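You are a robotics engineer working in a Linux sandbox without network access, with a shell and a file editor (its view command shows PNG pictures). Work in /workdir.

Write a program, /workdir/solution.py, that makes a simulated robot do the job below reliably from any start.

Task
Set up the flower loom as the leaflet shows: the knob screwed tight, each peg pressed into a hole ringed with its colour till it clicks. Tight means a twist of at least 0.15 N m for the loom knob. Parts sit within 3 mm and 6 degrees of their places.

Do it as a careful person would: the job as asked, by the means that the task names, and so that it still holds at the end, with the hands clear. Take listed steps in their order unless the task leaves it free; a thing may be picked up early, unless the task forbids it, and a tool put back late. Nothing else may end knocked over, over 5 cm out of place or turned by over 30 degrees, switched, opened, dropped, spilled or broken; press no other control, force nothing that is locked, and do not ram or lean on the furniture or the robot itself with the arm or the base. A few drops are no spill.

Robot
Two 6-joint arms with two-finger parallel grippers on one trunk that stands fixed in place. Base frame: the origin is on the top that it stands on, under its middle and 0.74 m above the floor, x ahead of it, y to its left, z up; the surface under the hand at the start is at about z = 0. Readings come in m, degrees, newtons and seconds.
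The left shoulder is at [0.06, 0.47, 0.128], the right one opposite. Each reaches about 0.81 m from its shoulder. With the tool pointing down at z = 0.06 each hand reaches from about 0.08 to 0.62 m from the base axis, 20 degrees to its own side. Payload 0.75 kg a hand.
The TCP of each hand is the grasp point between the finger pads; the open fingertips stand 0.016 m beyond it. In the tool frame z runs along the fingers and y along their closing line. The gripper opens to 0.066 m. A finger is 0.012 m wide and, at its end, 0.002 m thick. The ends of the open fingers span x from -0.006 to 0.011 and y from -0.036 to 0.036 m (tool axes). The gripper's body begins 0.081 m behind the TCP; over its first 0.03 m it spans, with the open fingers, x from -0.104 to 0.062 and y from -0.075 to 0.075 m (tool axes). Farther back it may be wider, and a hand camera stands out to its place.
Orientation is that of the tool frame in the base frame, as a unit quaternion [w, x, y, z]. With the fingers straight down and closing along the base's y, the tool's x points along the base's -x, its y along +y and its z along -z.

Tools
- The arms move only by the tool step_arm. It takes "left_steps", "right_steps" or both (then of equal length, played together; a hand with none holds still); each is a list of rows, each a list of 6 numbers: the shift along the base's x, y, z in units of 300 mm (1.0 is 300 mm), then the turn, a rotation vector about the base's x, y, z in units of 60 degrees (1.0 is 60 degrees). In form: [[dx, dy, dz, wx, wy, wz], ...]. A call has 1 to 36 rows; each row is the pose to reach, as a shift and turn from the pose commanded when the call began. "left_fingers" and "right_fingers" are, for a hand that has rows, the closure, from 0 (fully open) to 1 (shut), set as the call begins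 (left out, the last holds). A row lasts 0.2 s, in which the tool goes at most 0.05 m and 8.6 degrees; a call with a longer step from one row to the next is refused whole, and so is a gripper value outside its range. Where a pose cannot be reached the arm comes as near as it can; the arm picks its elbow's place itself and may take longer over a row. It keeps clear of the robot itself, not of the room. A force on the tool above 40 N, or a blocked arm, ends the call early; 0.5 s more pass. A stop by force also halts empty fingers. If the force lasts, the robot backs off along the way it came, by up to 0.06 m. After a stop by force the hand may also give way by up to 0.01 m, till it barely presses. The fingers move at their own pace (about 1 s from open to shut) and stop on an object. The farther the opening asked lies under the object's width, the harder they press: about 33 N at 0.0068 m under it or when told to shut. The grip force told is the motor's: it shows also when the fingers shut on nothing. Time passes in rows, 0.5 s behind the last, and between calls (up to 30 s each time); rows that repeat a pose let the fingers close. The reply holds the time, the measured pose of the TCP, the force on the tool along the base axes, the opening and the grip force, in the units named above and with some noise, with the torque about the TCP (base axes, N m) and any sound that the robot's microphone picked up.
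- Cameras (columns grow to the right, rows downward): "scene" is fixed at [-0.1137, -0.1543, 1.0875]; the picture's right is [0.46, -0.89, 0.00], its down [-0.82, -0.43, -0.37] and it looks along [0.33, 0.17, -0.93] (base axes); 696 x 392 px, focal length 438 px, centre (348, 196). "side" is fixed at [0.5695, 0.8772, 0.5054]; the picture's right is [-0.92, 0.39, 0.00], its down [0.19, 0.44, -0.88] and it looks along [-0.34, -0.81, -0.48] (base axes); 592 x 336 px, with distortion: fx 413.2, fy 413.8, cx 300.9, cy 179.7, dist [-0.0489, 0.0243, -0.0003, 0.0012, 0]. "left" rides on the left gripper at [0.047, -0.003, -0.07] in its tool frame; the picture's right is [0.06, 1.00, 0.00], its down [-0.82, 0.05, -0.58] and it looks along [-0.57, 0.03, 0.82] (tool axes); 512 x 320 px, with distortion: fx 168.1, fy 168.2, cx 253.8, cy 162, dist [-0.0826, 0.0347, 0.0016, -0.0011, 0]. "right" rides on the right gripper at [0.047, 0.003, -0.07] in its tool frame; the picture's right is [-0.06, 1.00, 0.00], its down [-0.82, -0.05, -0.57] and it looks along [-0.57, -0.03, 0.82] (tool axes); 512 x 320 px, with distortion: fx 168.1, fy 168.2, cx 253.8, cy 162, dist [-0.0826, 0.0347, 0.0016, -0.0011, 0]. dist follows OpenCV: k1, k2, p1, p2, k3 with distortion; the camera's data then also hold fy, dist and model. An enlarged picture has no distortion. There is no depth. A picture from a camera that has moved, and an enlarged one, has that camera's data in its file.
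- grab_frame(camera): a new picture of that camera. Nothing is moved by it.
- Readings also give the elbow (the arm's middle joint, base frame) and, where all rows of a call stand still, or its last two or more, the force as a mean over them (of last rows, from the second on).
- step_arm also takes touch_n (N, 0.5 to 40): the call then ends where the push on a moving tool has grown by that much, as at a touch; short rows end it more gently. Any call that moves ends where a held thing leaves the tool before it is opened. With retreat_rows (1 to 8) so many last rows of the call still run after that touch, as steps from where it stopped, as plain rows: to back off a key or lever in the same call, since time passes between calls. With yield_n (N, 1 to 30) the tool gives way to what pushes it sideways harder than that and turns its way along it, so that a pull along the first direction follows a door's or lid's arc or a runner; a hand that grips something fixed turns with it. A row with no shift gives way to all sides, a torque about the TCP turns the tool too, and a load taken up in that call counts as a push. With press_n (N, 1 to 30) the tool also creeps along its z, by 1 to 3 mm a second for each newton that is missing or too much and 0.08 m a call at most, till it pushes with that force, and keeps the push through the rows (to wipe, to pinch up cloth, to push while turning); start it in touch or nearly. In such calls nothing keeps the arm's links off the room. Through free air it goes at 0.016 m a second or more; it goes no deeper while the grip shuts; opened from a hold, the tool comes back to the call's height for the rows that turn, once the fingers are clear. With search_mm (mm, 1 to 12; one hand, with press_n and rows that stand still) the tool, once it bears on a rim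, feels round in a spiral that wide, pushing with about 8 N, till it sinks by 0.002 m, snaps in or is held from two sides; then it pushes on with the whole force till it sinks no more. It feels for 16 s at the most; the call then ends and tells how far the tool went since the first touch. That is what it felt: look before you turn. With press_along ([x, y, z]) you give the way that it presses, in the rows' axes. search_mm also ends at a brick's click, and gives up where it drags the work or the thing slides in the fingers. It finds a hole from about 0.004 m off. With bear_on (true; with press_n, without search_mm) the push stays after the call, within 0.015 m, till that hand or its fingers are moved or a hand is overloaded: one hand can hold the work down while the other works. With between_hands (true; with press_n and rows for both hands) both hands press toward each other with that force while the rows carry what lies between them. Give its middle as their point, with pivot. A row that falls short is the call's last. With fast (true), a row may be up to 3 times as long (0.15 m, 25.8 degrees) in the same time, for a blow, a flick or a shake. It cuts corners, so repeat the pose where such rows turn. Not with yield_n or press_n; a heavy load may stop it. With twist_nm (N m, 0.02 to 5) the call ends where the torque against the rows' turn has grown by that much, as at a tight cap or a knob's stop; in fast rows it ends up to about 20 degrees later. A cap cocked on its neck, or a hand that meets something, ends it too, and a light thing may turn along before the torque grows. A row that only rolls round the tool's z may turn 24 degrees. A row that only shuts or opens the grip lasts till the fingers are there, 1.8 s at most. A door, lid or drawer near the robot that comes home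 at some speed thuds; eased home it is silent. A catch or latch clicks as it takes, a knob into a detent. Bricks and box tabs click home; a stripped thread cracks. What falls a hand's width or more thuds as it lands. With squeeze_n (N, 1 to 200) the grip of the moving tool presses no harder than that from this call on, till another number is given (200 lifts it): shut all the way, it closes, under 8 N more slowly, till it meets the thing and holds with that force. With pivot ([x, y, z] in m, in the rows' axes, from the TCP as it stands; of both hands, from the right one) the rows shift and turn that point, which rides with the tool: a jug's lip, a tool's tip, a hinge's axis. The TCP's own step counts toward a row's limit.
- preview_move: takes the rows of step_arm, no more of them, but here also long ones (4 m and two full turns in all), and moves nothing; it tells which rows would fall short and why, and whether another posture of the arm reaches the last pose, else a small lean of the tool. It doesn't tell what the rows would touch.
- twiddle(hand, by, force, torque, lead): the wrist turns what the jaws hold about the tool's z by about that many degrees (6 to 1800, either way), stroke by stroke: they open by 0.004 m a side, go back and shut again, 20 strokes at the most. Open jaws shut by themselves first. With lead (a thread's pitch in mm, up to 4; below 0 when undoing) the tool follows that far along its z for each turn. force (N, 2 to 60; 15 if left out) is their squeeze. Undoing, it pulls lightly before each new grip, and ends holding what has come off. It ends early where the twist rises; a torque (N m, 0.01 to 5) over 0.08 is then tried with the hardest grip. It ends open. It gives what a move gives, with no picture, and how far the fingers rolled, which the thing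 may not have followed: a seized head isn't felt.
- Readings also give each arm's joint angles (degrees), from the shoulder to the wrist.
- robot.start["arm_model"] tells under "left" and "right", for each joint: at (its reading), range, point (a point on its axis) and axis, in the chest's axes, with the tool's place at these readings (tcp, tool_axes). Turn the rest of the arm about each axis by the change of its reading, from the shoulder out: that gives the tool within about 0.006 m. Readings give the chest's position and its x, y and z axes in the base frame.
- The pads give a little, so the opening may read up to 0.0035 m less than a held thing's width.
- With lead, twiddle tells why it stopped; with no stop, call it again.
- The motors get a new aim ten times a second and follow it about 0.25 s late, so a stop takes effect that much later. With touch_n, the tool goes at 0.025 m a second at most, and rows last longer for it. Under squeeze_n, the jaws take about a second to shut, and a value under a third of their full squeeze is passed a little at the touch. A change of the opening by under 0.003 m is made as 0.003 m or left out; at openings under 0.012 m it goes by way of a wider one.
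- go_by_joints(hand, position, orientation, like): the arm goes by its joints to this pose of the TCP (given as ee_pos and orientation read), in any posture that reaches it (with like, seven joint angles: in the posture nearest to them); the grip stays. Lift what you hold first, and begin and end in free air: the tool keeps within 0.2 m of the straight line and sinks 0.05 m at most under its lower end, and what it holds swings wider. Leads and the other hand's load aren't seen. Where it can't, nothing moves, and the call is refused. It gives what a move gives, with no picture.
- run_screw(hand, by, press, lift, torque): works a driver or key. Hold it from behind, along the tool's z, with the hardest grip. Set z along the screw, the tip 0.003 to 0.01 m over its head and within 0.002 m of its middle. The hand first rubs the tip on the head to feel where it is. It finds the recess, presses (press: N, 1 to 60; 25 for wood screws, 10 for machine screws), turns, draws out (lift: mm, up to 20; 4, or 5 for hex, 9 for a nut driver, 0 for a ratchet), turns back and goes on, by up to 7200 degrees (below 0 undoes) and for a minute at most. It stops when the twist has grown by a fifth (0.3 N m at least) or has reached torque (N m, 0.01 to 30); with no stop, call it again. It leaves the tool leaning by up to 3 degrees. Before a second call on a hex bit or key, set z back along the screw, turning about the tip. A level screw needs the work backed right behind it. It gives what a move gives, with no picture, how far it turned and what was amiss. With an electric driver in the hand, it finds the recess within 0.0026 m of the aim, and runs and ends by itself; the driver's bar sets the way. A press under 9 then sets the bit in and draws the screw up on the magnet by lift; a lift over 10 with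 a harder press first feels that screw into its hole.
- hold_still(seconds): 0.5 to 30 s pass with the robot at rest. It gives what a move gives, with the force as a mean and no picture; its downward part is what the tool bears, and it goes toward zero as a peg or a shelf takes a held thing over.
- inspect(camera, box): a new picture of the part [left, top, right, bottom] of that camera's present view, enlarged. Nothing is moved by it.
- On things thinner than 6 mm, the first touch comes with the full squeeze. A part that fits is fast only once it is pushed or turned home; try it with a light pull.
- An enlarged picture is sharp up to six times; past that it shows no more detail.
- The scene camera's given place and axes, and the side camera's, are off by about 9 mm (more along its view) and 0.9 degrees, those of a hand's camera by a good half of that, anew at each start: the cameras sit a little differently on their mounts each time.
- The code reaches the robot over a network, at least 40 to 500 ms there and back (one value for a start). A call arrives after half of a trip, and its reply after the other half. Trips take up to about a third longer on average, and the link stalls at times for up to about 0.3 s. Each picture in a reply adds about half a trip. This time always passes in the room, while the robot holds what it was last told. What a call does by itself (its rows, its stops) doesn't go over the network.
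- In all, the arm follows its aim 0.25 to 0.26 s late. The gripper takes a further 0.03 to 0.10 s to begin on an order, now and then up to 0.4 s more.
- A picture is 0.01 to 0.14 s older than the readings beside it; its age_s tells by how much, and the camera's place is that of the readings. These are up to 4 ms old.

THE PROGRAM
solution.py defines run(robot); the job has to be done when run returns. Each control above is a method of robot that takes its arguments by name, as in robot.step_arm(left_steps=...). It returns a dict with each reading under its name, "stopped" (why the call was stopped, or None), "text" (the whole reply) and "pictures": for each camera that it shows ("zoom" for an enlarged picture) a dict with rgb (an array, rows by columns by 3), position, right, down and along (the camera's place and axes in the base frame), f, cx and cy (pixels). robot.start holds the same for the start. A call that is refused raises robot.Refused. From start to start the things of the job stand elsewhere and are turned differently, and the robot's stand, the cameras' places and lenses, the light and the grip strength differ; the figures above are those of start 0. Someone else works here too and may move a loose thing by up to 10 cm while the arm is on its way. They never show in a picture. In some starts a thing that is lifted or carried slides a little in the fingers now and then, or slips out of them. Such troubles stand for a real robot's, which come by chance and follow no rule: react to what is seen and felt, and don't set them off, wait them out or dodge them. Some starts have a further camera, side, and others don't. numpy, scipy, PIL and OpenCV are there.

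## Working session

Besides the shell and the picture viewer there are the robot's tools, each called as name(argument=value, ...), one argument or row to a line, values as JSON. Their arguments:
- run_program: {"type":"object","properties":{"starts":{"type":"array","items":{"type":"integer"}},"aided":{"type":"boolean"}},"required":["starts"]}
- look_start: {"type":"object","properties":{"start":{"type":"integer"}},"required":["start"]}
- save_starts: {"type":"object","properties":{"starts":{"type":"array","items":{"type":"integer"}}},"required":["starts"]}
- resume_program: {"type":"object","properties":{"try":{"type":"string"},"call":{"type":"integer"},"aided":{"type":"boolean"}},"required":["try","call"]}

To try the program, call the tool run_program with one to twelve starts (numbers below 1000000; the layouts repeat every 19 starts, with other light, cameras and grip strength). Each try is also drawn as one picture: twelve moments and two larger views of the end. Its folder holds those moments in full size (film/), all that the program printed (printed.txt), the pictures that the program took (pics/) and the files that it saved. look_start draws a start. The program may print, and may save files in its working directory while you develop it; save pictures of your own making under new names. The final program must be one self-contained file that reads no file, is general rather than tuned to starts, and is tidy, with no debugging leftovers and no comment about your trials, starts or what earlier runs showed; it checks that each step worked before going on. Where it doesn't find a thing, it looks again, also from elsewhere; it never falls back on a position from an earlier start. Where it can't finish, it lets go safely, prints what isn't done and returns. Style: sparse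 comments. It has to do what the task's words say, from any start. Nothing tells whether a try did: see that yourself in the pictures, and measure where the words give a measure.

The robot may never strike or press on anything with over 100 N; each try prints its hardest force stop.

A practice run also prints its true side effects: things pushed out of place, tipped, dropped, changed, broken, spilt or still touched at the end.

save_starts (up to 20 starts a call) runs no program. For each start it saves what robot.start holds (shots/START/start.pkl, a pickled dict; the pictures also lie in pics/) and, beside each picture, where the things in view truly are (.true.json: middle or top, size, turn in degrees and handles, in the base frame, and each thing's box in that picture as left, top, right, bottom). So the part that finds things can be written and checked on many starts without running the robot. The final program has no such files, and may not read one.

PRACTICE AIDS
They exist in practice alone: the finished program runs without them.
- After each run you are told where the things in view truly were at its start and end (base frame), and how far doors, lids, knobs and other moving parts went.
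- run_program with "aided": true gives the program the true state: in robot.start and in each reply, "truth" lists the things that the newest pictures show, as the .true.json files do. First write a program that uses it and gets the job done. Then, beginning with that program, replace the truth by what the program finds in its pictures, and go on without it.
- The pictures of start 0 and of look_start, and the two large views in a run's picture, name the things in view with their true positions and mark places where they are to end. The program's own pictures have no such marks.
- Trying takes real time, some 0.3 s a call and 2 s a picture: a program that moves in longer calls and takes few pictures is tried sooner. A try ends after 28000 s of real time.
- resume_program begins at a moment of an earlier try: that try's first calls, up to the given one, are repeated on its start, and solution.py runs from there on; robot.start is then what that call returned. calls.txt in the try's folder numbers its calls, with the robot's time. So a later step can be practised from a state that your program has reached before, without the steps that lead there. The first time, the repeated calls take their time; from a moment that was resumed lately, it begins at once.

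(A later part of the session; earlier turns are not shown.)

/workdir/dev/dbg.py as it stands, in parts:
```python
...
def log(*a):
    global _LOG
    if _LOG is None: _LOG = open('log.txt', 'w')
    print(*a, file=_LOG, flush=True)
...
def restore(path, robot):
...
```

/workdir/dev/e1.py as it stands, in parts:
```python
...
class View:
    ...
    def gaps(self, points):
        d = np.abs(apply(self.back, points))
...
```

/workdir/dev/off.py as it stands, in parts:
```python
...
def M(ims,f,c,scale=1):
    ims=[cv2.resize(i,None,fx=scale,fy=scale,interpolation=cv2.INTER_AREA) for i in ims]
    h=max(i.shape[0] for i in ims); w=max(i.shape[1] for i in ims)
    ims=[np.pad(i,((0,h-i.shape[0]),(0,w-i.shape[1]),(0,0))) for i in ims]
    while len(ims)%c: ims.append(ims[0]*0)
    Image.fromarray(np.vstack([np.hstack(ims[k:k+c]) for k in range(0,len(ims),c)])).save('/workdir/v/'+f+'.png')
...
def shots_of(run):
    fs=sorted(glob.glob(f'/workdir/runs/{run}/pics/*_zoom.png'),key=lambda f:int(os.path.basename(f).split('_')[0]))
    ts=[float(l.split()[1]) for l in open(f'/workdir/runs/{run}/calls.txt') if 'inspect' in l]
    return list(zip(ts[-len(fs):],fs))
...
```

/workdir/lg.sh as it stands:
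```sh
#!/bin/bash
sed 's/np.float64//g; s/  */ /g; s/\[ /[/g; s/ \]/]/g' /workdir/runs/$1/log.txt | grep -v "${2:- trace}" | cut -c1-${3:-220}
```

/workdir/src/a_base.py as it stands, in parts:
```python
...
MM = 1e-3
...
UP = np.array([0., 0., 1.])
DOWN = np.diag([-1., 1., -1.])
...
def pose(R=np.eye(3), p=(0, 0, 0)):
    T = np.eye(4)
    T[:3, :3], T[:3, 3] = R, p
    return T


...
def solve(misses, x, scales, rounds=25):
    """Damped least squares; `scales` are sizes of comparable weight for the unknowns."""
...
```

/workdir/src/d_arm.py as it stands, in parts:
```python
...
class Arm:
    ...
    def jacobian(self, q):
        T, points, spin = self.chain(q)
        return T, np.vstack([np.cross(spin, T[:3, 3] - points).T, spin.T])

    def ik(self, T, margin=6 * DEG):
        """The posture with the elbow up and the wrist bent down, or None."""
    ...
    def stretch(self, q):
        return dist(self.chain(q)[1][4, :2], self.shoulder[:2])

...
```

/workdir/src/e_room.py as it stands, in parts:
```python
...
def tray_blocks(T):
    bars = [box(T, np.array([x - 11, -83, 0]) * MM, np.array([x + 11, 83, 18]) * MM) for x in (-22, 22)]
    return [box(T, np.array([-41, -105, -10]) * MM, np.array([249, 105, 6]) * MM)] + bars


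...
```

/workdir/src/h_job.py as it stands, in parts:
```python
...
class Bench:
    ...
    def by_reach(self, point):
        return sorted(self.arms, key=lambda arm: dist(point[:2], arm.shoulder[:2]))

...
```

```bash
cd /workdir && for s in 21 12; do echo == $s; ./lg.sh 041_start$s | grep -m1 -B26 -A3 "FAILED.*teal peg is not where" | cut -c1-170; done; echo == 19;  ./lg.sh 041_start19 | grep -m1 -B26 -A22 "FAILED.*teal peg is not in" | cut -c1-170
```

```text
== 21
1307.9 saved red4 call 581
1307.9 STEP press in teal peg 1
1315.3 pegs teal [254.4 212.4 23.5] [99.7 -3.6 -7.3] yellow [265.9 253.1 12.4] [15.7 -98.8 0.6] before 2
1315.3 plan teal shaft 18.0 1.05 [4.6 1.8 9.3 13.1 40.] tool z [-7.3 0.3 -99.7]
1321.3 hover [-0. 0.1 -0.8] [99.5 -3.7 -8.8]
1333.2 take peg [-0.3 -0.2 0.] width 7.7 [-0.6 -0.2 0.1]
1340.4 peg in hand left [24.1 0.1 11.9] [-100. -0.3 -0.2] -> [24.2 -0.1 12.1] [-100. -0. 0.1] across 0.23
1347.3 taker sees [0.2 1.1 3.9] [-0.3 -0.3 100.]
1350.6 taker sees [-0.4 -0.2 0.4] [0.5 0.3 100.]
1362.1 take peg [-0.3 0.8 0.5] width 10.7 [-0.8 -0.1 0.9]
1366.0 peg in hand right [3.8 0.1 6.6] [26.1 -0.3 96.5] -> [4.2 -0. 6.5] [25.8 0.6 96.6] across 0.32
1369.6 follow [-1.5 -0.8 0.2 -0.2 0. -0.4]
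1372.7 follow [0.2 -0.1 0. -0.2 0. 0.]
1372.7 peg in hand right [4.1 -0. 6.7] [25.8 0.6 96.6] -> [3.7 -0. 8.8] [25.3 0.3 96.7] across 0.73
1377.8 feel [0.1 -0.4 8.1] [0. 1.3 3.6] 
1380.5 press 2 [-0.7 -1.3 0.4] [0.5 0.6 5.1] 10.7 
1380.5 at 5.54
1383.3 press 4 [-0.9 -1.4 -0.2] [-0.2 -2.3 8.7] 10.7 
1383.3 at 2.32
1386.3 press 7 [-0.7 -1.4 1.1] [-0.9 -2. 9.] 10.7 
1386.3 at 1.1
1389.0 press 10 [-0.9 -1.8 0.9] [-0.7 -4.5 14.6] 10.7 
1389.0 at 0.93
1391.8 press 13 [-1.4 -1.9 0.6] [0.8 1.9 17.8] 10.7 
1391.8 at 0.59
1391.8 seated ring 6 True False
1391.8 FAILED Failed('a teal peg is not where it should be')
1406.3 STOPPED step_arm stopped in row 4 (right hand): the held thing left the tool; the commanded pose is now the measured one
1406.3 FAILED Stopped('the right arm was stopped: stopped in row 4 (right hand): the held thing left the tool; the commanded pose is now the measured one')
1433.8 STEP press in teal peg 1
== 12
1492.4 saved teal2 call 813
1492.4 STEP press in teal peg 3
1499.7 pegs teal [34.5 179.5 5.] [34.1 94. 2.4] before 1
1499.7 plan teal shaft 24.0 4.0 [7.6 40. 40. 1.8 40.] tool z [0.8 2.3 -100.]
1505.6 hover [-0.3 0.8 -0.5] [34.3 93.9 -1.6]
1512.4 take peg [-0.8 0.1 -0.4] width 7.8 [-1.3 -1.8 -0.4]
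1518.7 peg in hand left [24.8 0.1 10.9] [-100. -0.6 -0.] -> [22.8 0.8 12.6] [-100. -1.3 -0.9] across 1.06
1521.8 taker sees [-2.6 -3.4 -7.7] [-1.8 0.9 100.]
1524.1 taker sees [-0.6 -0.2 0.9] [0.7 0.2 100.]
1529.3 take peg [-0.1 0.3 -0.4] width 10.4 [-2.8 -0.7 -0.1]
1532.4 peg in hand right [5.8 0.1 7.6] [26.7 -0.3 96.4] -> [3.9 0. 9.4] [28.7 -1. 95.8] across 0.77
1535.3 follow [-0.1 -0.3 0.4 0.1 0.1 -0.]
1537.6 follow [0. -0.2 0.9 -0.1 -0.2 -0.1]
1537.6 peg in hand right [4.5 0. 7.8] [28.7 -1. 95.8] -> [2.7 0.2 13.7] [29.3 -1.8 95.6] across 1.17
1541.2 feel [0. -0. 7.6] [0. 0.1 4.9] 
1543.6 press 2 [0.1 -0.5 -1.2] [-0.2 0.6 3.1] 10.4 
1543.6 at 3.38
1546.2 press 4 [-0.2 -1.2 0.2] [-1.2 -0.9 6.2] 10.4 
1546.2 at 0.59
1548.6 press 7 [-0.3 -1.4 -0.1] [-0.2 0.7 14.3] 10.4 
1548.6 at -0.11
1551.0 press 10 [-0.4 -1.6 -0.2] [1.7 5.4 18.1] 10.4 
1551.0 at -0.24
1553.4 press 13 [-0.4 -1.9 -0.4] [0.1 2.6 14.5] 10.4 
1553.4 at -0.37
1553.4 seated ring 6 True False
1553.4 FAILED Failed('a teal peg is not where it should be')
1567.5 STOPPED step_arm stopped in row 3 (right hand): the force on the tool passed its limit at 41 N (the readings are from after the stop); the commanded pose is now th
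1567.5 FAILED Stopped('the right arm was stopped: stopped in row 3 (right hand): the force on the tool passed its limit at 41 N (the readings are from after the stop); th
1583.2 STEP press in teal peg 3
== 19
1313.1 press 4 [-0.9 -1.9 -1.] [-1. -1.6 4.2] 10.6 
1313.1 at 1.44
1315.7 press 7 [-0.9 -1.3 -0.] [-1.7 -3.9 9.6] 10.6 heard: snap
1315.7 seated disc 7 True True
1319.9 saved red4 call 719
1319.9 STEP press in teal peg 1
1325.7 pegs teal [376.7 429.8 11.7] [-34.7 -88.8 30.2] yellow [428. 427.9 11.2] [-64.6 -73.9 19.2] before 2
1325.7 plan teal shaft 24.0 4.0 [7.6 40. 17.1 2.5 40.] tool z [-11. -28.1 -95.3]
1332.4 hover [0.1 -4.5 0.6] [-21.8 -93. 29.5]
1339.4 take peg [0.3 0. -1.2] width 7.6 [-0.2 0.3 -0.3]
1348.5 peg in hand left [23.7 0.1 10.6] [-100. -0.3 0.6] -> [22.6 -0.3 10.] [-99.8 -2.8 5.2] across 1.2
1351.4 taker sees [-2.3 -1.2 0.7] [4.8 4.1 99.8]
1354.0 taker sees [-0.4 0.1 0.6] [0.5 -0.2 100.]
1360.3 take peg [-2.5 2.2 1.] width 10.4 [-3.2 0.4 1.4]
1363.5 peg in hand right [6.1 0.1 6.] [26.6 -0.4 96.4] -> [5.1 0.2 3.5] [34.4 -5.3 93.8] across 2.07
1366.8 follow [0. -0. -0.1 -0.2 -0. -0.1]
1369.2 follow [-0.4 0. -0.1 0.1 0. 0.]
1369.2 peg in hand right [5.1 0.2 3.5] [34.4 -5.3 93.8] -> [3.5 0.1 5.1] [38.9 -4.8 92.] across 0.51
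1373.0 feel [-0.3 -0.2 8.3] [-0.1 1.2 4.8] 
1375.4 press 2 [0.3 -2.6 -2.3] [-2.3 -1.8 4.1] 8.8 
1375.4 seated ring 6 True False
1375.4 stands [-1.3 0.9 4.7] [6. -3. -99.8]
1380.1 saved teal1 call 754
1380.1 STEP make teal peg 1 click
1382.0 follow [0.1 -0.3 0.3 0.1 -0.1 -0.]
1382.0 check ring 6 [0.]
1382.0 FAILED Failed('a teal peg is not in its hole')
1394.0 STEP press in teal peg 1
1400.3 pegs teal [126.8 277.1 5.5] [-73. -68.3 -0.8] before 1
1400.3 plan teal shaft 24.0 4.0 [7.6 40. 40. 1.6 16.2] tool z [0.6 0.6 -100.]
1405.5 hover [-0.5 0. 0.3] [-73.2 -68.1 -2.4]
1412.6 take peg [-0.6 0.9 -1.2] width 8.0 [-0.7 0.4 -1.2]
1422.4 peg in hand left [24.2 -0.1 11.7] [-100. 0.3 0.2] -> [24. -0.4 11.9] [-100. -0.4 -1.2] across 0.53
1426.5 taker sees [-3. -0.7 -0.4] [-2.2 -0.9 100.]
1429.0 taker sees [1.3 -0.2 -1.9] [-0.9 0.4 100.]
1433.8 take peg [1.5 -0.3 1.1] width 10.4 [0.8 -0.7 1.2]
1436.8 peg in hand right [2.2 0. 6.3] [25.5 -0. 96.7] -> [0.7 0.4 7.8] [28.6 0. 95.8] across 0.65
1444.3 follow [0.1 0.1 -0.3 -0.1 0. -0.]
1446.5 follow [0. -0. 0.2 -0. 0. -0.]
1446.5 peg in hand right [1.3 0.4 6.5] [28.6 0. 95.8] -> [0.8 -0.1 8.5] [33.1 2.1 94.3] across 0.69
1450.1 feel [1. 1.3 9.3] [0.6 1. 8.2] 
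1452.6 press 2 [0.8 1.4 2.9] [2.3 4.1 11.6] 10.4 
1452.6 at 9.22
1455.0 press 4 [0.4 0.3 2.8] [0.7 1.9 13.5] 10.4 
1455.0 at 9.06
1455.0 seated ring 6 False False
1457.5 follow [0.2 -0. 0.1 0.1 0.1 0.]
1457.5 peg in hand right [1.3 -0.1 7.2] [33.1 2.1 94.3] -> [-0.2 0.1 11.5] [28.5 0.5 95.8] across 0.79
1463.9 feel [-0. 0.1 7.] [0.5 1. 4.6] 
```

```bash
cd /workdir/dev && cat > pk.py <<'E'
import sys
from off import *
# pk.py cols scale RUN:t,t,t ...
ims=[]
for a in sys.argv[3:]:
    run,ts=a.split(':'); S=shots_of(run)
    for t in ts.split(','):
        if '-' in t: sel=[s for s in S if float(t.split('-')[0])<=s[0]<=float(t.split('-')[1])]
        else: sel=[min(S,key=lambda s:abs(s[0]-float(t)))]
        for s,f in sel:
            im=np.array(Image.open(f).convert('RGB')); cv2.putText(im,f'{run[4:]} {s}',(5,15),0,.5,(255,255,0)); ims.append(im)
M(ims,'a',int(sys.argv[1]),float(sys.argv[2]))
E
python3 pk.py 3 1 041_start21:1366,1372.7,1392 041_start12:1532.4,1537.6,1553.5 041_start19:1348.5,1363.5,1369.2,1375.5,1382,1471.3
```

```text
(no output)
```

View /workdir/v/a.png

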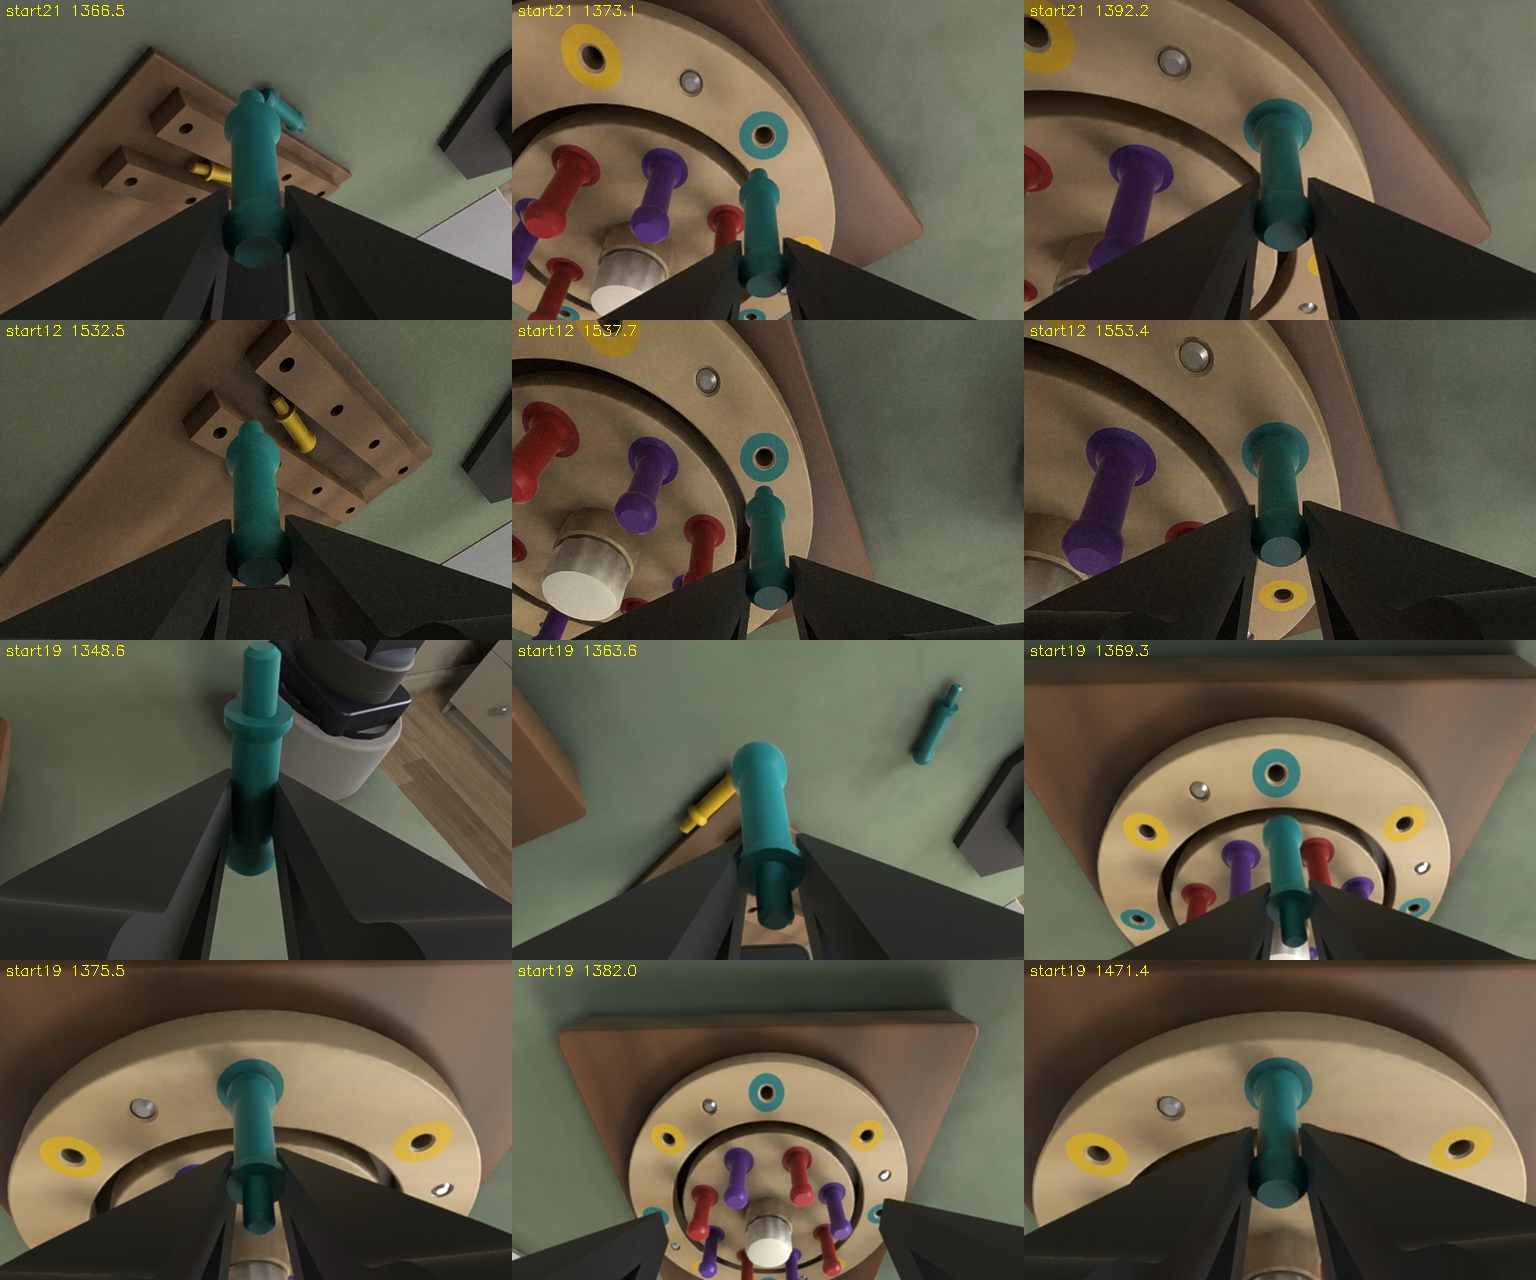

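```bash
cd /workdir && ./lg.sh 041_start19 nothing | grep -m1 -B8 -A22 "Refused" | cut -c1-170; echo; ./lg.sh 041_start21 | grep -m1 -B6 "STOPPED.*40 N" | cut -c1-170;  ./lg.sh 041_start28 | awk '$1>985 && $1<1036 || $1>1470 && $1<1490 || $1>1735' | cut -c1-170; echo 12; ./lg.sh 041_start12 | awk '$1>680 && $1<746 || $1>1095 && $1<1177' | cut -c1-170; echo 11; ./lg.sh 041_start11 | grep -B6 FAILED | cut -c1-170
```

```text
 self.read(self.robot.step_arm(**{f'{self.name}_steps': rows}, **options))
 ~~~~~~~~~~~~~~~~~~~^^^^^^^^^^^^^^^^^^^^^^^^^^^^^^^^^^^^^^^^^^^
 File "solution.py", line 2229, in f
 out = getattr(s.r, k)(**kw); s.n += 1; s.t = out.get('t', s.t)
 ~~~~~~~~~~~~^^

 921.8 STEP make purple peg 4 click
 925.6 trace 7 [12 12 0 0 0 0 12 12 11 12 0 0 4 12 11 12]
 925.6 follow [-0.1 0.3 -0.5 -0. 0. -0.]
 925.6 check disc 0 [100.]
 936.4 press 5 [-0.4 0.8 1.2] [-0.6 0.1 9.4] 0.0 heard: snap
 938.2 saved make_purple4_click call 514
 938.2 STEP press in red peg 1
 945.8 pegs red [282. 406.5 12.2] [97.2 23.5 0.4] before 1
 945.8 plan red ends 60.0 -0.5 [6. 4.1 36.2 1.9 38.] tool z [0.4 0.1 -100.]
 952.6 hover [-0.6 0.5 -0.3] [97.3 23.3 -0.]
 960.9 take peg [-0.3 -0.2 -0.5] width 46.2 [-0.2 -0.3 -0.5]
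 976.3 saved red1_976 call 531
 976.3 STEP press in red peg 1
 981.6 pegs red [342.5 358.1 12.] [-11. -99.4 -1.6] before 1
 981.6 plan red shaft 24.0 4.0 [7.6 20.7 40. 1.6 40.] tool z [0.2 1.6 -100.]
 986.4 hover [-0.2 -0.3 0.] [-11.7 -99.3 -3.1]
 993.4 take peg [-1. 1. -1.1] width 7.8 [-1.1 0.6 -1.]
1002.4 peg in hand left [24.6 -0.1 11.4] [-100. 0.6 0.5] -> [24.4 -0.5 11.3] [-100. 0. -0.] across 0.54
1006.4 taker sees [-0.3 -0.5 -3.] [-4.8 -0. 99.9]
1008.7 taker sees [-0. -0.2 -0.3] [0.5 -0.1 100.]
1016.2 take peg [-0. -0.8 0.1] width 10.6 [-1. -0.7 -0.5]

 763.1 seated disc 4 True True
 768.4 saved purple2 call 339
 768.4 STEP press in purple peg 3
 775.6 pegs purple [153.6 -251.8 4.6] [91.5 40.2 -0.9] teal [195.7 -293.3 5.2] [-23.8 97.1 0.9] before 2
 775.6 plan purple shaft 24.0 4.0 [7.6 40. 16.3 1.6 40.] tool z [-0.8 -0.4 -100.]
 781.0 hover [0.7 -0.1 0.1] [91.5 40.3 -1.7]
 789.5 STOPPED step_arm stopped in row 1 (right hand): the force on the tool passed its limit at 40 N (the readings are from after the stop); the commanded pose is now th
 986.6 saved red3 call 537
 986.6 STEP press in red peg 4
 993.3 pegs red [103.4 268. 4.1] [55. -83.5 -0.6] teal [158. 273.4 3.7] [-52.8 -84.9 -2.4] before 2
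 993.3 plan red shaft 24.0 4.0 [7.6 40. 21.5 1.5 38.3] tool z [-0.3 0.5 -100.]
 996.8 hover [0.6 -0.1 -0.8] [55.1 -83.4 -2.]
1004.7 STOPPED step_arm stopped in row 1 (left hand): the force on the tool passed its limit at 48 N (the readings are from after the stop); the commanded pose is now the
1004.7 FAILED Stopped('the left arm was stopped: stopped in row 1 (left hand): the force on the tool passed its limit at 48 N (the readings are from after the stop); the 
1018.1 STEP press in red peg 4
1024.6 pegs red [107.4 270.7 4.] [55.9 -82.9 -0.5] teal [158.2 273.4 3.8] [-53. -84.8 -1.5] before 2
1024.6 plan red shaft 24.0 1.9 [7.6 40. 9.1 0.3 40.] tool z [-28.2 41.8 -86.4]
1028.8 hover [-0.3 1.2 -1.2] [56. -82.8 1.]
1035.1 take blocked [-0.3 -1.5 -5.4]
1035.1 FAILED Failed('the fingers did not get to the peg')
1470.5 press 4 [-1. -1.1 -1.8] [-4. -5.3 5.1] 10.6 heard: snap
1470.5 seated ring 0 True True
1474.6 saved teal4 call 810
1474.6 STEP press in yellow peg 1
1481.3 pegs yellow [496. -396.2 33.9] [-11.5 -16.4 98.] before 1
1481.3 plan yellow any 26.0 4.0 [7. 40. 40. 34.7 40.] tool z [-11.1 3.4 -99.3]
1489.1 FAILED Failed('a yellow peg is not where it should be')
1742.7 pegs yellow [496.4 -397.7 31.7] [-12.2 -20.8 97.1] before 1
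1742.7 plan yellow any 26.0 4.0 [7. 40. 40. 35.5 40.] tool z [-0.8 -1.7 -100.]
1749.0 FAILED Failed('a yellow peg is not where it should be')
1756.7 STEP press in yellow peg 4
1762.7 pegs yellow [496.3 -396.5 27.2] [11.4 31.8 -94.1] before 1
1762.7 plan yellow head 26.0 4.0 [7. 40. 40. 32.2 40.] tool z [12. 6.1 -99.1]
1768.1 hover [2.1 4.7 0.1] [4. 34.6 -93.7]
1774.7 take peg [-0.7 -0.5 0.8] width 0.0 [-0.6 -0.9 1.5]
1774.7 FAILED Failed('the fingers missed the peg')
1782.5 STEP press in yellow peg 4
1788.5 pegs yellow [495.9 -395.7 32.3] [-11. -19.1 97.5] before 1
1788.5 plan yellow any 26.0 4.0 [7. 40. 40. 32.4 40.] tool z [24. -3.6 -97.]
1793.2 hover [-0.1 -0.8 -0.3] [-11.8 -23.4 96.5]
1802.6 take peg [0.9 -0.5 -0.2] width 0.0 [1. -1.1 0.8]
1802.6 FAILED Failed('the fingers missed the peg')
1809.6 STEP press in yellow peg 4
1815.7 pegs yellow [496. -397.7 31.7] [-13.4 -20.1 97.] before 1
1815.7 plan yellow any 26.0 4.0 [7. 40. 40. 31.9 40.] tool z [35.3 6.4 -93.3]
1819.5 FAILED Failed('a yellow peg is not where it should be')
1824.8 STEP press in yellow peg 4
1830.8 pegs yellow [496.3 -397.9 31.5] [-12.6 -20. 97.2] before 1
1830.8 plan yellow any 26.0 4.0 [7. 40. 40. 33. 40.] tool z [37.9 18.6 -90.7]
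1834.1 FAILED Failed('a yellow peg is not where it should be')
1834.1 END cpu 107.66 MB 388
12
 680.9 pegs purple [358.7 394.6 7.] [90. -43.7 0.6] before 1
 680.9 plan purple shaft 18.0 4.0 [4.6 40. 40. 1.5 40.] tool z [0.6 -0.3 -100.]
 683.9 hover [0.2 -0.2 -0.9] [90. -43.6 -1.6]
 690.7 take peg [-0.2 -0.2 -0.6] width 8.3 [-0.4 4.4 -0.5]
 697.8 peg in hand left [23.9 0.1 11.] [-100. -0.7 -0.1] -> [23.7 0.6 9.7] [-99.9 -0.7 3.6] across 0.56
 703.3 taker sees [-1.9 -2.9 -7.6] [-3.2 0.9 99.9]
 705.5 taker sees [-0. -0. -0.] [-0. 0.2 100.]
 713.1 take peg [0.4 -0.6 -0.2] width 10.7 [-1. -0.4 -0.6]
 716.3 peg in hand right [4. 0. 8.1] [26.3 -0.2 96.5] -> [3.1 -0. 10.2] [27.8 0.3 96.1] across 0.18
 719.4 follow [1.7 -0.7 3.3 -0. 0.3 -0.7]
 721.4 follow [0.1 -0.1 -0.1 -0. -0. -0.]
 721.4 peg in hand right [3.6 -0. 8.7] [27.8 0.3 96.1] -> [2. 0. 11.9] [29.4 -0.4 95.6] across 0.13
 727.6 feel [0.6 1.2 10.8] [-4.7 -6.2 6.4] 
 727.6 seated disc 6 False False
 730.2 follow [-0. 0.1 0.4 0. 0. 0.]
 730.2 peg in hand right [2.9 0.1 9.5] [29.4 -0.4 95.6] -> [2.1 0. 11.9] [29.8 -0.2 95.4] across 0.35
 733.8 feel [0.7 -0.2 8.7] [1.1 0.3 5.4] 
 736.2 press 2 [-0.3 -1.3 -0.8] [0.1 -0.7 4.2] 10.7 
 736.2 at 4.87
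 738.8 press 4 [-0.3 -1.2 -0.7] [-1.6 -2.4 5.5] 10.7 
 738.8 at 1.17
 741.4 press 7 [-0.3 -1.5 -0.7] [2.5 5.6 11.6] 10.7 heard: snap
 741.4 seated disc 6 True True
 745.5 saved purple3 call 407
 745.5 STEP press in purple peg 4
 745.5 FAILED Lost('no loose purple peg was found')
1096.8 press 10 [-0.9 -1.8 -1.] [-0.1 1. 17.6] 0.0 
1099.4 press 15 [-0.9 -2.5 -1.2] [-0.5 0.6 23.] 0.0 
1102.0 press 21 [-1.4 -4.1 -1.5] [0.7 0. 28.5] 0.0 
1104.0 saved make_red2_click_1104 call 608
1104.0 STEP make red peg 2 click
1105.5 follow [-0.2 0.1 -0.1 -0. 0. 0.]
1105.5 check disc 5 [100.]
1113.4 press 5 [0.8 -0.9 -0.5] [1.7 4.7 12.] 0.0 
1116.0 press 10 [-0.2 -2.2 -0.8] [-0.2 0.6 15.] 0.0 
1118.5 press 15 [-0.2 -3.1 -1.] [1.7 1.6 20.] 0.0 
1121.1 press 21 [-0.9 -5.1 -1.6] [-1.1 1.7 28.5] 0.0 
1123.4 STOPPED step_arm stopped in row 9 (right hand): the force on the tool passed its limit at 41 N (the readings are from after the stop); the commanded pose is now th
1123.4 press 27 [-0.7 -5.7 -0.9] [1. 2.7 1.1] 0.0 
1125.2 saved make_red2_click call 619
1125.2 STEP press in red peg 3
1132.5 pegs red [127.2 -331.7 5.7] [2.2 -100. 0.5] before 1
1132.5 plan red shaft 24.0 2.65 [7.6 39.2 28.8 1.6 15.9] tool z [0.6 -26.3 -96.5]
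1141.8 hover [-0.1 -1.5 -0.3] [2.2 -100. -1.1]
1148.9 take peg [1. -0.8 -0.8] width 7.8 [1. -0.9 -0.7]
1154.9 peg in hand right [21.1 0.1 7.6] [-96.7 -0.3 25.4] -> [22.2 -0. 7.3] [-96.6 0.2 25.8] across 0.84
1161.4 taker sees [1.7 0.3 0.9] [-0.5 0.9 100.]
1163.8 taker sees [-0.8 0.4 0.9] [1. -0.6 100.]
1176.0 take peg [0.1 -0.5 -0.1] width 24.4 [-0.6 0.4 0.7]
1176.0 FAILED Failed('the fingers missed the peg')
11
 826.8 press 7 [-0.9 0.6 -0.8] [-2.4 2.7 11.] 10.6 heard: snap
 826.8 seated disc 3 True True
 831.0 saved red1 call 444
 831.0 STEP press in red peg 2
 837.3 pegs red [151.9 -372.2 7.] [35.7 -93.4 -0.4] before 1
 837.3 plan red shaft 14.0 -0.37 [2.6 30.2 28.2 -0.4 3.4] tool z [-39.6 -14.7 -90.6]
 842.3 FAILED Stopped('the right arm was stopped: out of reach')
--
1307.4 saved teal3 call 699
1307.4 STEP press in teal peg 4
1314.9 pegs teal [196.4 420. 5.6] [6.3 99.8 -0.6] before 1
1314.9 plan teal ends 60.0 0.25 [6. 15. 40. 1.2 7.7] tool z [-25.9 1. -96.6]
1318.7 hover [-0.3 0.2 -0.7] [6.4 99.8 -0.7]
1332.2 take peg [-1.2 -0.1 -1.3] width 54.7 [-1.2 2.1 -1.5]
1332.2 FAILED Failed('the fingers missed the peg')
--
1472.4 STEP press in yellow peg 2
1478.1 pegs yellow [264.5 267.7 13.7] [28.1 95.9 2.4] before 1
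1478.1 plan yellow ends 60.0 -1.98 [6. 2.5 40. 1.6 40.] tool z [0.7 2.3 -100.]
1487.7 hover [-0. -0.3 -0.1] [29.4 95.5 3.1]
1495.5 take peg [0.3 0.9 -0.2] width 46.1 [0.2 1.1 0.2]
1508.1 STOPPED step_arm stopped in row 5 (left hand): the held thing left the tool; the commanded pose is now the measured one
1508.1 FAILED Stopped('the left arm was stopped: stopped in row 5 (left hand): the held thing left the tool; the commanded pose is now the measured one')
1509.3 FAILED Failed('the peg slipped out of the left hand')
--
1647.4 STEP press in yellow peg 4
1653.5 pegs yellow [334.2 260.2 13.5] [-96.9 24.8 0.2] before 1
1653.5 plan yellow shaft 24.0 1.77 [7.6 8.6 40. 0.2 40.] tool z [48.3 -12.3 -86.7]
1662.4 hover [-8.5 2.8 0.4] [-93.4 35.7 -0.2]
1672.8 take peg [1.9 -0.5 0.2] width 7.7 [1.6 -0.2 0.2]
1681.9 peg in hand left [20.7 -0. 22.5] [-86.4 0. -50.3] -> [14.8 0.4 20.9] [-86.4 -0.5 -50.3] across 5.9
1681.9 FAILED Failed('a peg lies badly in the fingers')
```

```bash
cd /workdir && ./lg.sh 041_start19 nothing | grep -m1 -B12 -A26 "FAILED Refused" | cut -c1-150 | grep -v '~~\|\^\^'; cd dev; python3 pk.py 4 .75 041_start19:1320-1333 041_start21:781 041_start28:996.8,1028.8,1474-1490 041_start11:1314.9,1318.7,1653.5,1662.4 041_start12:1141.8,1154.9,1161.4,1163.8,1085,1105.5
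```

```text
(no output)
```

View /workdir/v/a.png

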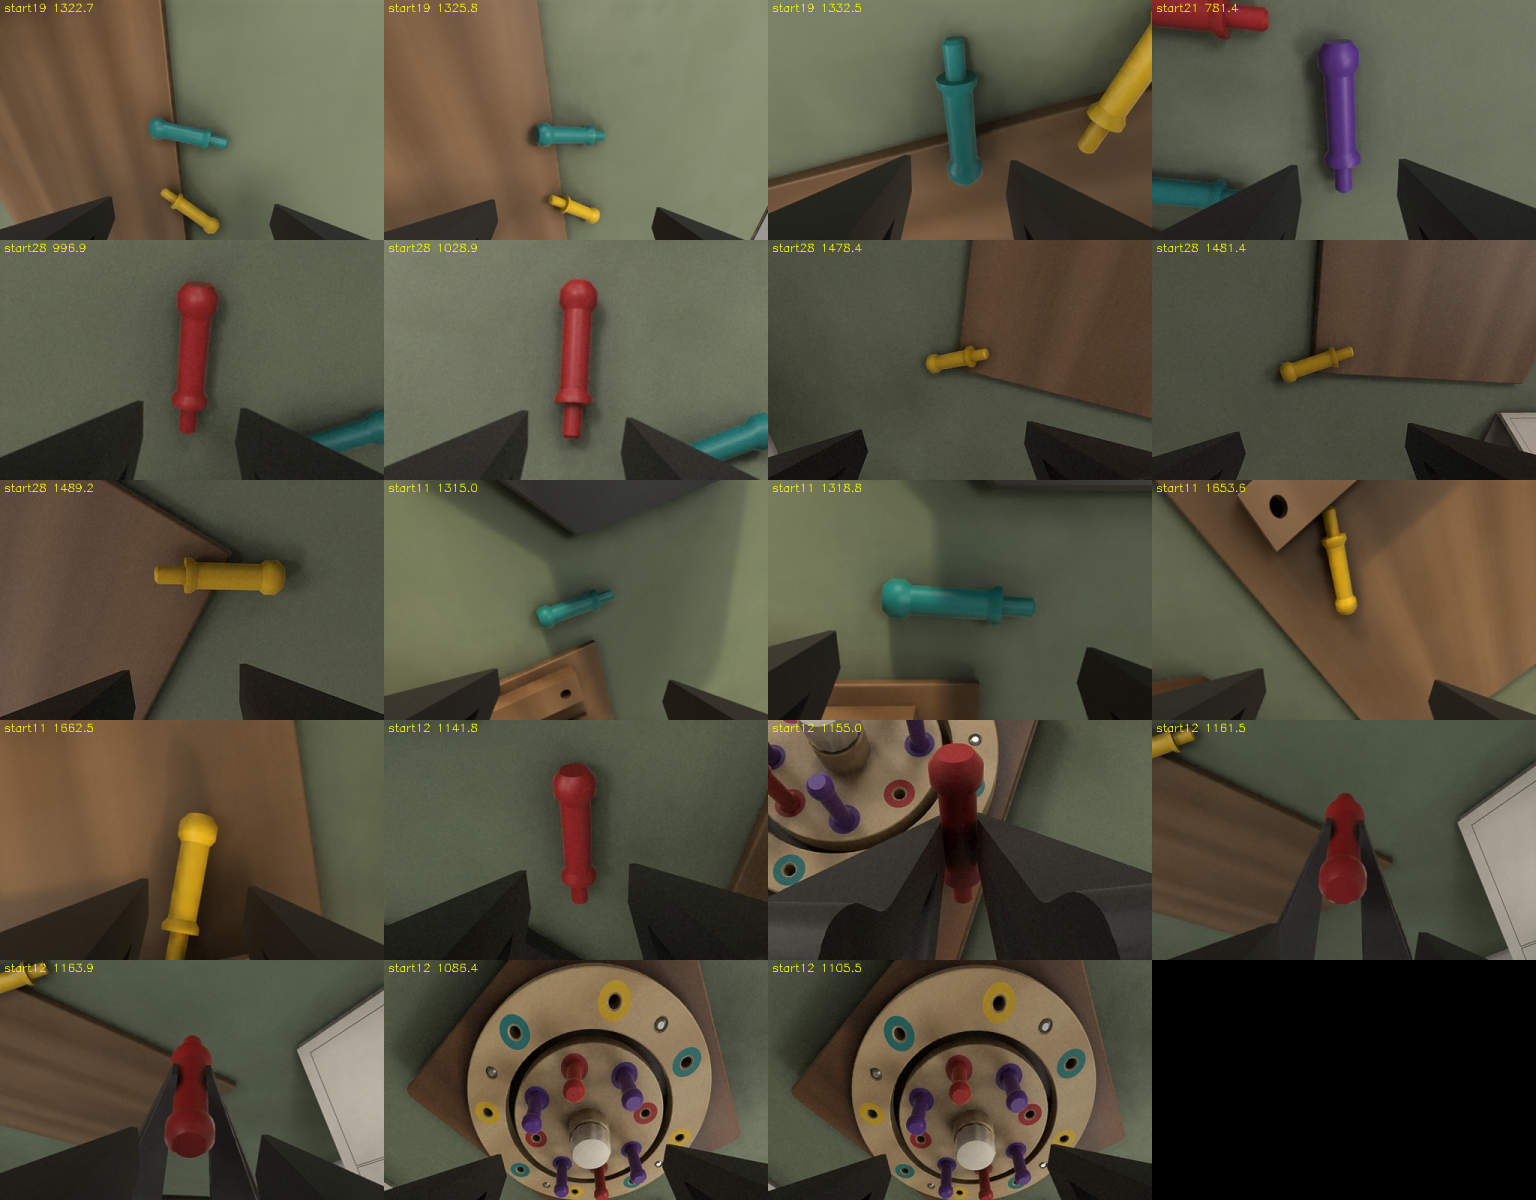

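```bash
cd /workdir && grep -n -m1 -A30 "FAILED Refused" runs/041_start19/log.txt | grep -v '~~\|\^\^' | cut -c1-120 | head -24; grep -m1 -B6 "FAILED Refused" runs/041_start19/log.txt | sed 's/  */ /g'; cd dev; cat > t42.py <<'E'
from off import *
import re
vec=lambda l:[np.array(x.split(),float) for x in re.findall(r'\[([^\]]*)\]',l)]
rows=[]
for d in sorted(glob.glob('/workdir/runs/038*')+glob.glob('/workdir/runs/041*')):
    L=[l for l in open(d+'/log.txt') if 'trace' not in l]
    J=restore(d+'/disc.pkl',None)
    for i,l in enumerate(L):
        if ' plan ' in l and ' shaft ' in l and ' pegs ' in L[i-1] and 'hover' in L[i+1]:
            col=l.split()[2]; m=re.search(col+r' \[([^\]]*)\] \[([^\]]*)\]',L[i-1])
            if L[i-1].count(col)>1: continue
            p,ax=[np.array(g.split(),float) for g in m.groups()]
            tz=vec(l)[1]
            if abs(ax[2])>5 or tz[2]>-99.5: continue
            arm=J.by_reach(p*MM)[0]
            q=arm.ik(pose(DOWN,p*MM+UP*.012),0)
            if q is None: continue
            Jc=arm.jacobian(q)[1][:3]; k=UP@np.linalg.solve(Jc/arm.STIFFNESS@Jc.T,UP)/1e3
            over=any(tray_blocks(T)[0].gaps(p[None]*MM*[1,1,0])[0]<0 for T in J.trays)
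            lift=p[2]-6-6*over; hov=vec(L[i+1])[0][2]
            if 'take peg' in L[i+2] and 'in hand' in L[i+3]:
                v=vec(L[i+3]); rows.append((arm.stretch(q)*1e3,k,lift,hov,vec(L[i+2])[0][2],v[0][2],v[2][2]))
            else: rows.append((arm.stretch(q)*1e3,k,lift,hov,np.nan,np.nan,np.nan))
R=np.array(sorted(rows)); np.set_printoptions(precision=1)
print(R[:32])
for a,b in ((0,250),(250,300),(300,350),(350,400),(400,600)):
    S=R[(R[:,0]>a)&(R[:,0]<=b)]; print(a,len(S),np.nanmean(S,0),np.nanstd(S,0))
S=R[np.isfinite(R[:,6])]; print(np.linalg.lstsq(np.c_[S[:,2],S[:,3],np.ones(len(S))],S[:,6]-S[:,5],rcond=None)[0].round(2).tolist())
E
python3 t42.py
```

```text
225: 908.1 FAILED Refused('row 1 steps farther than a row can; nothing moved')
226-Traceback (most recent call last):
227-  File "solution.py", line 2170, in attempt
228-    action(*what)
230-  File "solution.py", line 2083, in fit_peg
231-    self.seat_peg(arm if grasp.kind == 'head' else self.pass_peg(arm))
233-  File "solution.py", line 2034, in seat_peg
234-    return self.release(arm, 24 * MM)
236-  File "solution.py", line 1470, in release
237-    arm.follow([arm.q])
239-  File "solution.py", line 714, in follow
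240-    return self.play(aims + aims[-1:] * rest, **options)
242-  File "solution.py", line 687, in play
243-    self.read(self.robot.step_arm(**{f'{self.name}_steps': rows}, **options))
245-  File "solution.py", line 2229, in f
246-    out = getattr(s.r, k)(**kw); s.n += 1; s.t = out.get('t', s.t)
252-Refused: row 1 steps farther than a row can; nothing moved
253-
254- 921.8 STEP make purple peg 4 click
255- 925.6    trace 7 [12 12  0  0  0  0 12 12 11 12  0  0  4 12 11 12]
 905.5 press 10 [-2.3 1.3 2.4] [-2.1 2.4 16.2] 10.6 
 905.5 at 3.18
 908.1 press 13 [-3.3 1.2 2.7] [ 2.1 -5.3 22.6] 10.6 
 908.1 at 2.84
 908.1 seated disc 0 True False
 908.1 stands [0.5 0.6 1.9] [ -1.7 -1.6 -100. ]
 908.1 FAILED Refused('row 1 steps farther than a row can; nothing moved')
[[175.7   5.   -0.8   0.1  -1.   11.5  12.9]
 [175.8   4.9   1.   -0.3  -0.6  10.9  14.2]
 [177.6   5.   -0.8  -0.6  -0.5  10.4  11.7]
 [184.2   4.8   0.   -0.8  -0.1  10.7  11.2]
 [185.3   4.8  -0.1  -0.1  -0.4  10.8  13.7]
 [190.1   4.6   0.9  -1.   -0.2  10.4   9.9]
 [190.3   4.6  -0.1  -0.9  -0.4  11.1  13. ]
 [203.4   4.3  -0.2   0.2  -0.7  11.2  10.8]
 [204.1   4.3  -0.5   0.3  -1.2  11.7  11.9]
 [204.6   4.3  -1.4  -1.   -1.4  11.7  11.2]
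 [205.2   4.3  -1.4  -0.3  -3.3  14.2  12.4]
 [206.6   4.3  -1.9  -0.8   nan   nan   nan]
 [209.7   4.2  -0.7  -0.1  -0.2  10.8  10.7]
 [211.9   4.1  -0.8   0.1  -0.1  10.5  10.5]
 [219.2   4.   -1.8  -0.5  -1.3  11.8  11.2]
 [223.1   3.9  -0.8  -0.5  -0.8  11.3  12.2]
 [223.7   3.8  -0.6  -0.1   nan   nan   nan]
 [225.2   3.8   0.6   0.   -0.8  10.7  13.2]
 [230.3   3.7  -1.4   0.7  -2.1  13.8  14. ]
 [232.9   3.6  -0.8   0.5  -2.9  13.7  14.2]
 [237.5   3.6  -1.4   0.1   nan   nan   nan]
 [241.    3.5  -0.5  -0.7  -0.8  11.6  11.7]
 [242.5   3.4   0.   -0.5  -0.2  10.8  11.4]
 [242.7   3.3  -1.   -0.1  -0.6  11.2  12.1]
 [242.9   3.4   0.   -0.2  -0.5  10.9  13.4]
 [243.2   3.4  -0.5  -0.1  -1.2  11.7  11. ]
 [244.6   3.4   1.   -0.5  -0.4  10.8  13. ]
 [245.6   3.4  -0.2  -0.2  -0.2  10.5  11.8]
 [250.7   3.2   1.3  -0.2  -0.   10.7  10. ]
 [251.2   3.2   1.1   0.2   0.1  10.4  10.4]
 [254.2   3.2  -1.6  -0.8  -0.4  10.9  10.3]
 [256.4   3.2  -1.2   0.2  -1.3  11.8  10.9]]
0 28 [215.    4.1  -0.5  -0.3  -0.9  11.4  12.1] [23.2  0.5  0.8  0.4  0.8  1.   1.2]
250 23 [275.3   2.8  -0.4  -0.2  -0.7  11.1  11.2] [16.1  0.3  1.   0.4  0.7  0.9  1.4]
300 14 [318.    2.2  -0.   -0.2  -0.6  10.9  10.9] [12.8  0.1  0.9  0.4  0.5  0.7  1.1]
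350 20 [379.9   1.6  -0.1  -0.2  -0.4  10.7  11.3] [11.3  0.1  1.5  0.3  0.4  0.5  1. ]
400 9 [451.5   1.2   0.4  -0.5  -0.4  10.7  12. ] [30.3  0.1  0.8  0.3  0.4  0.4  1.6]
[0.34, -0.08, 0.55]
```

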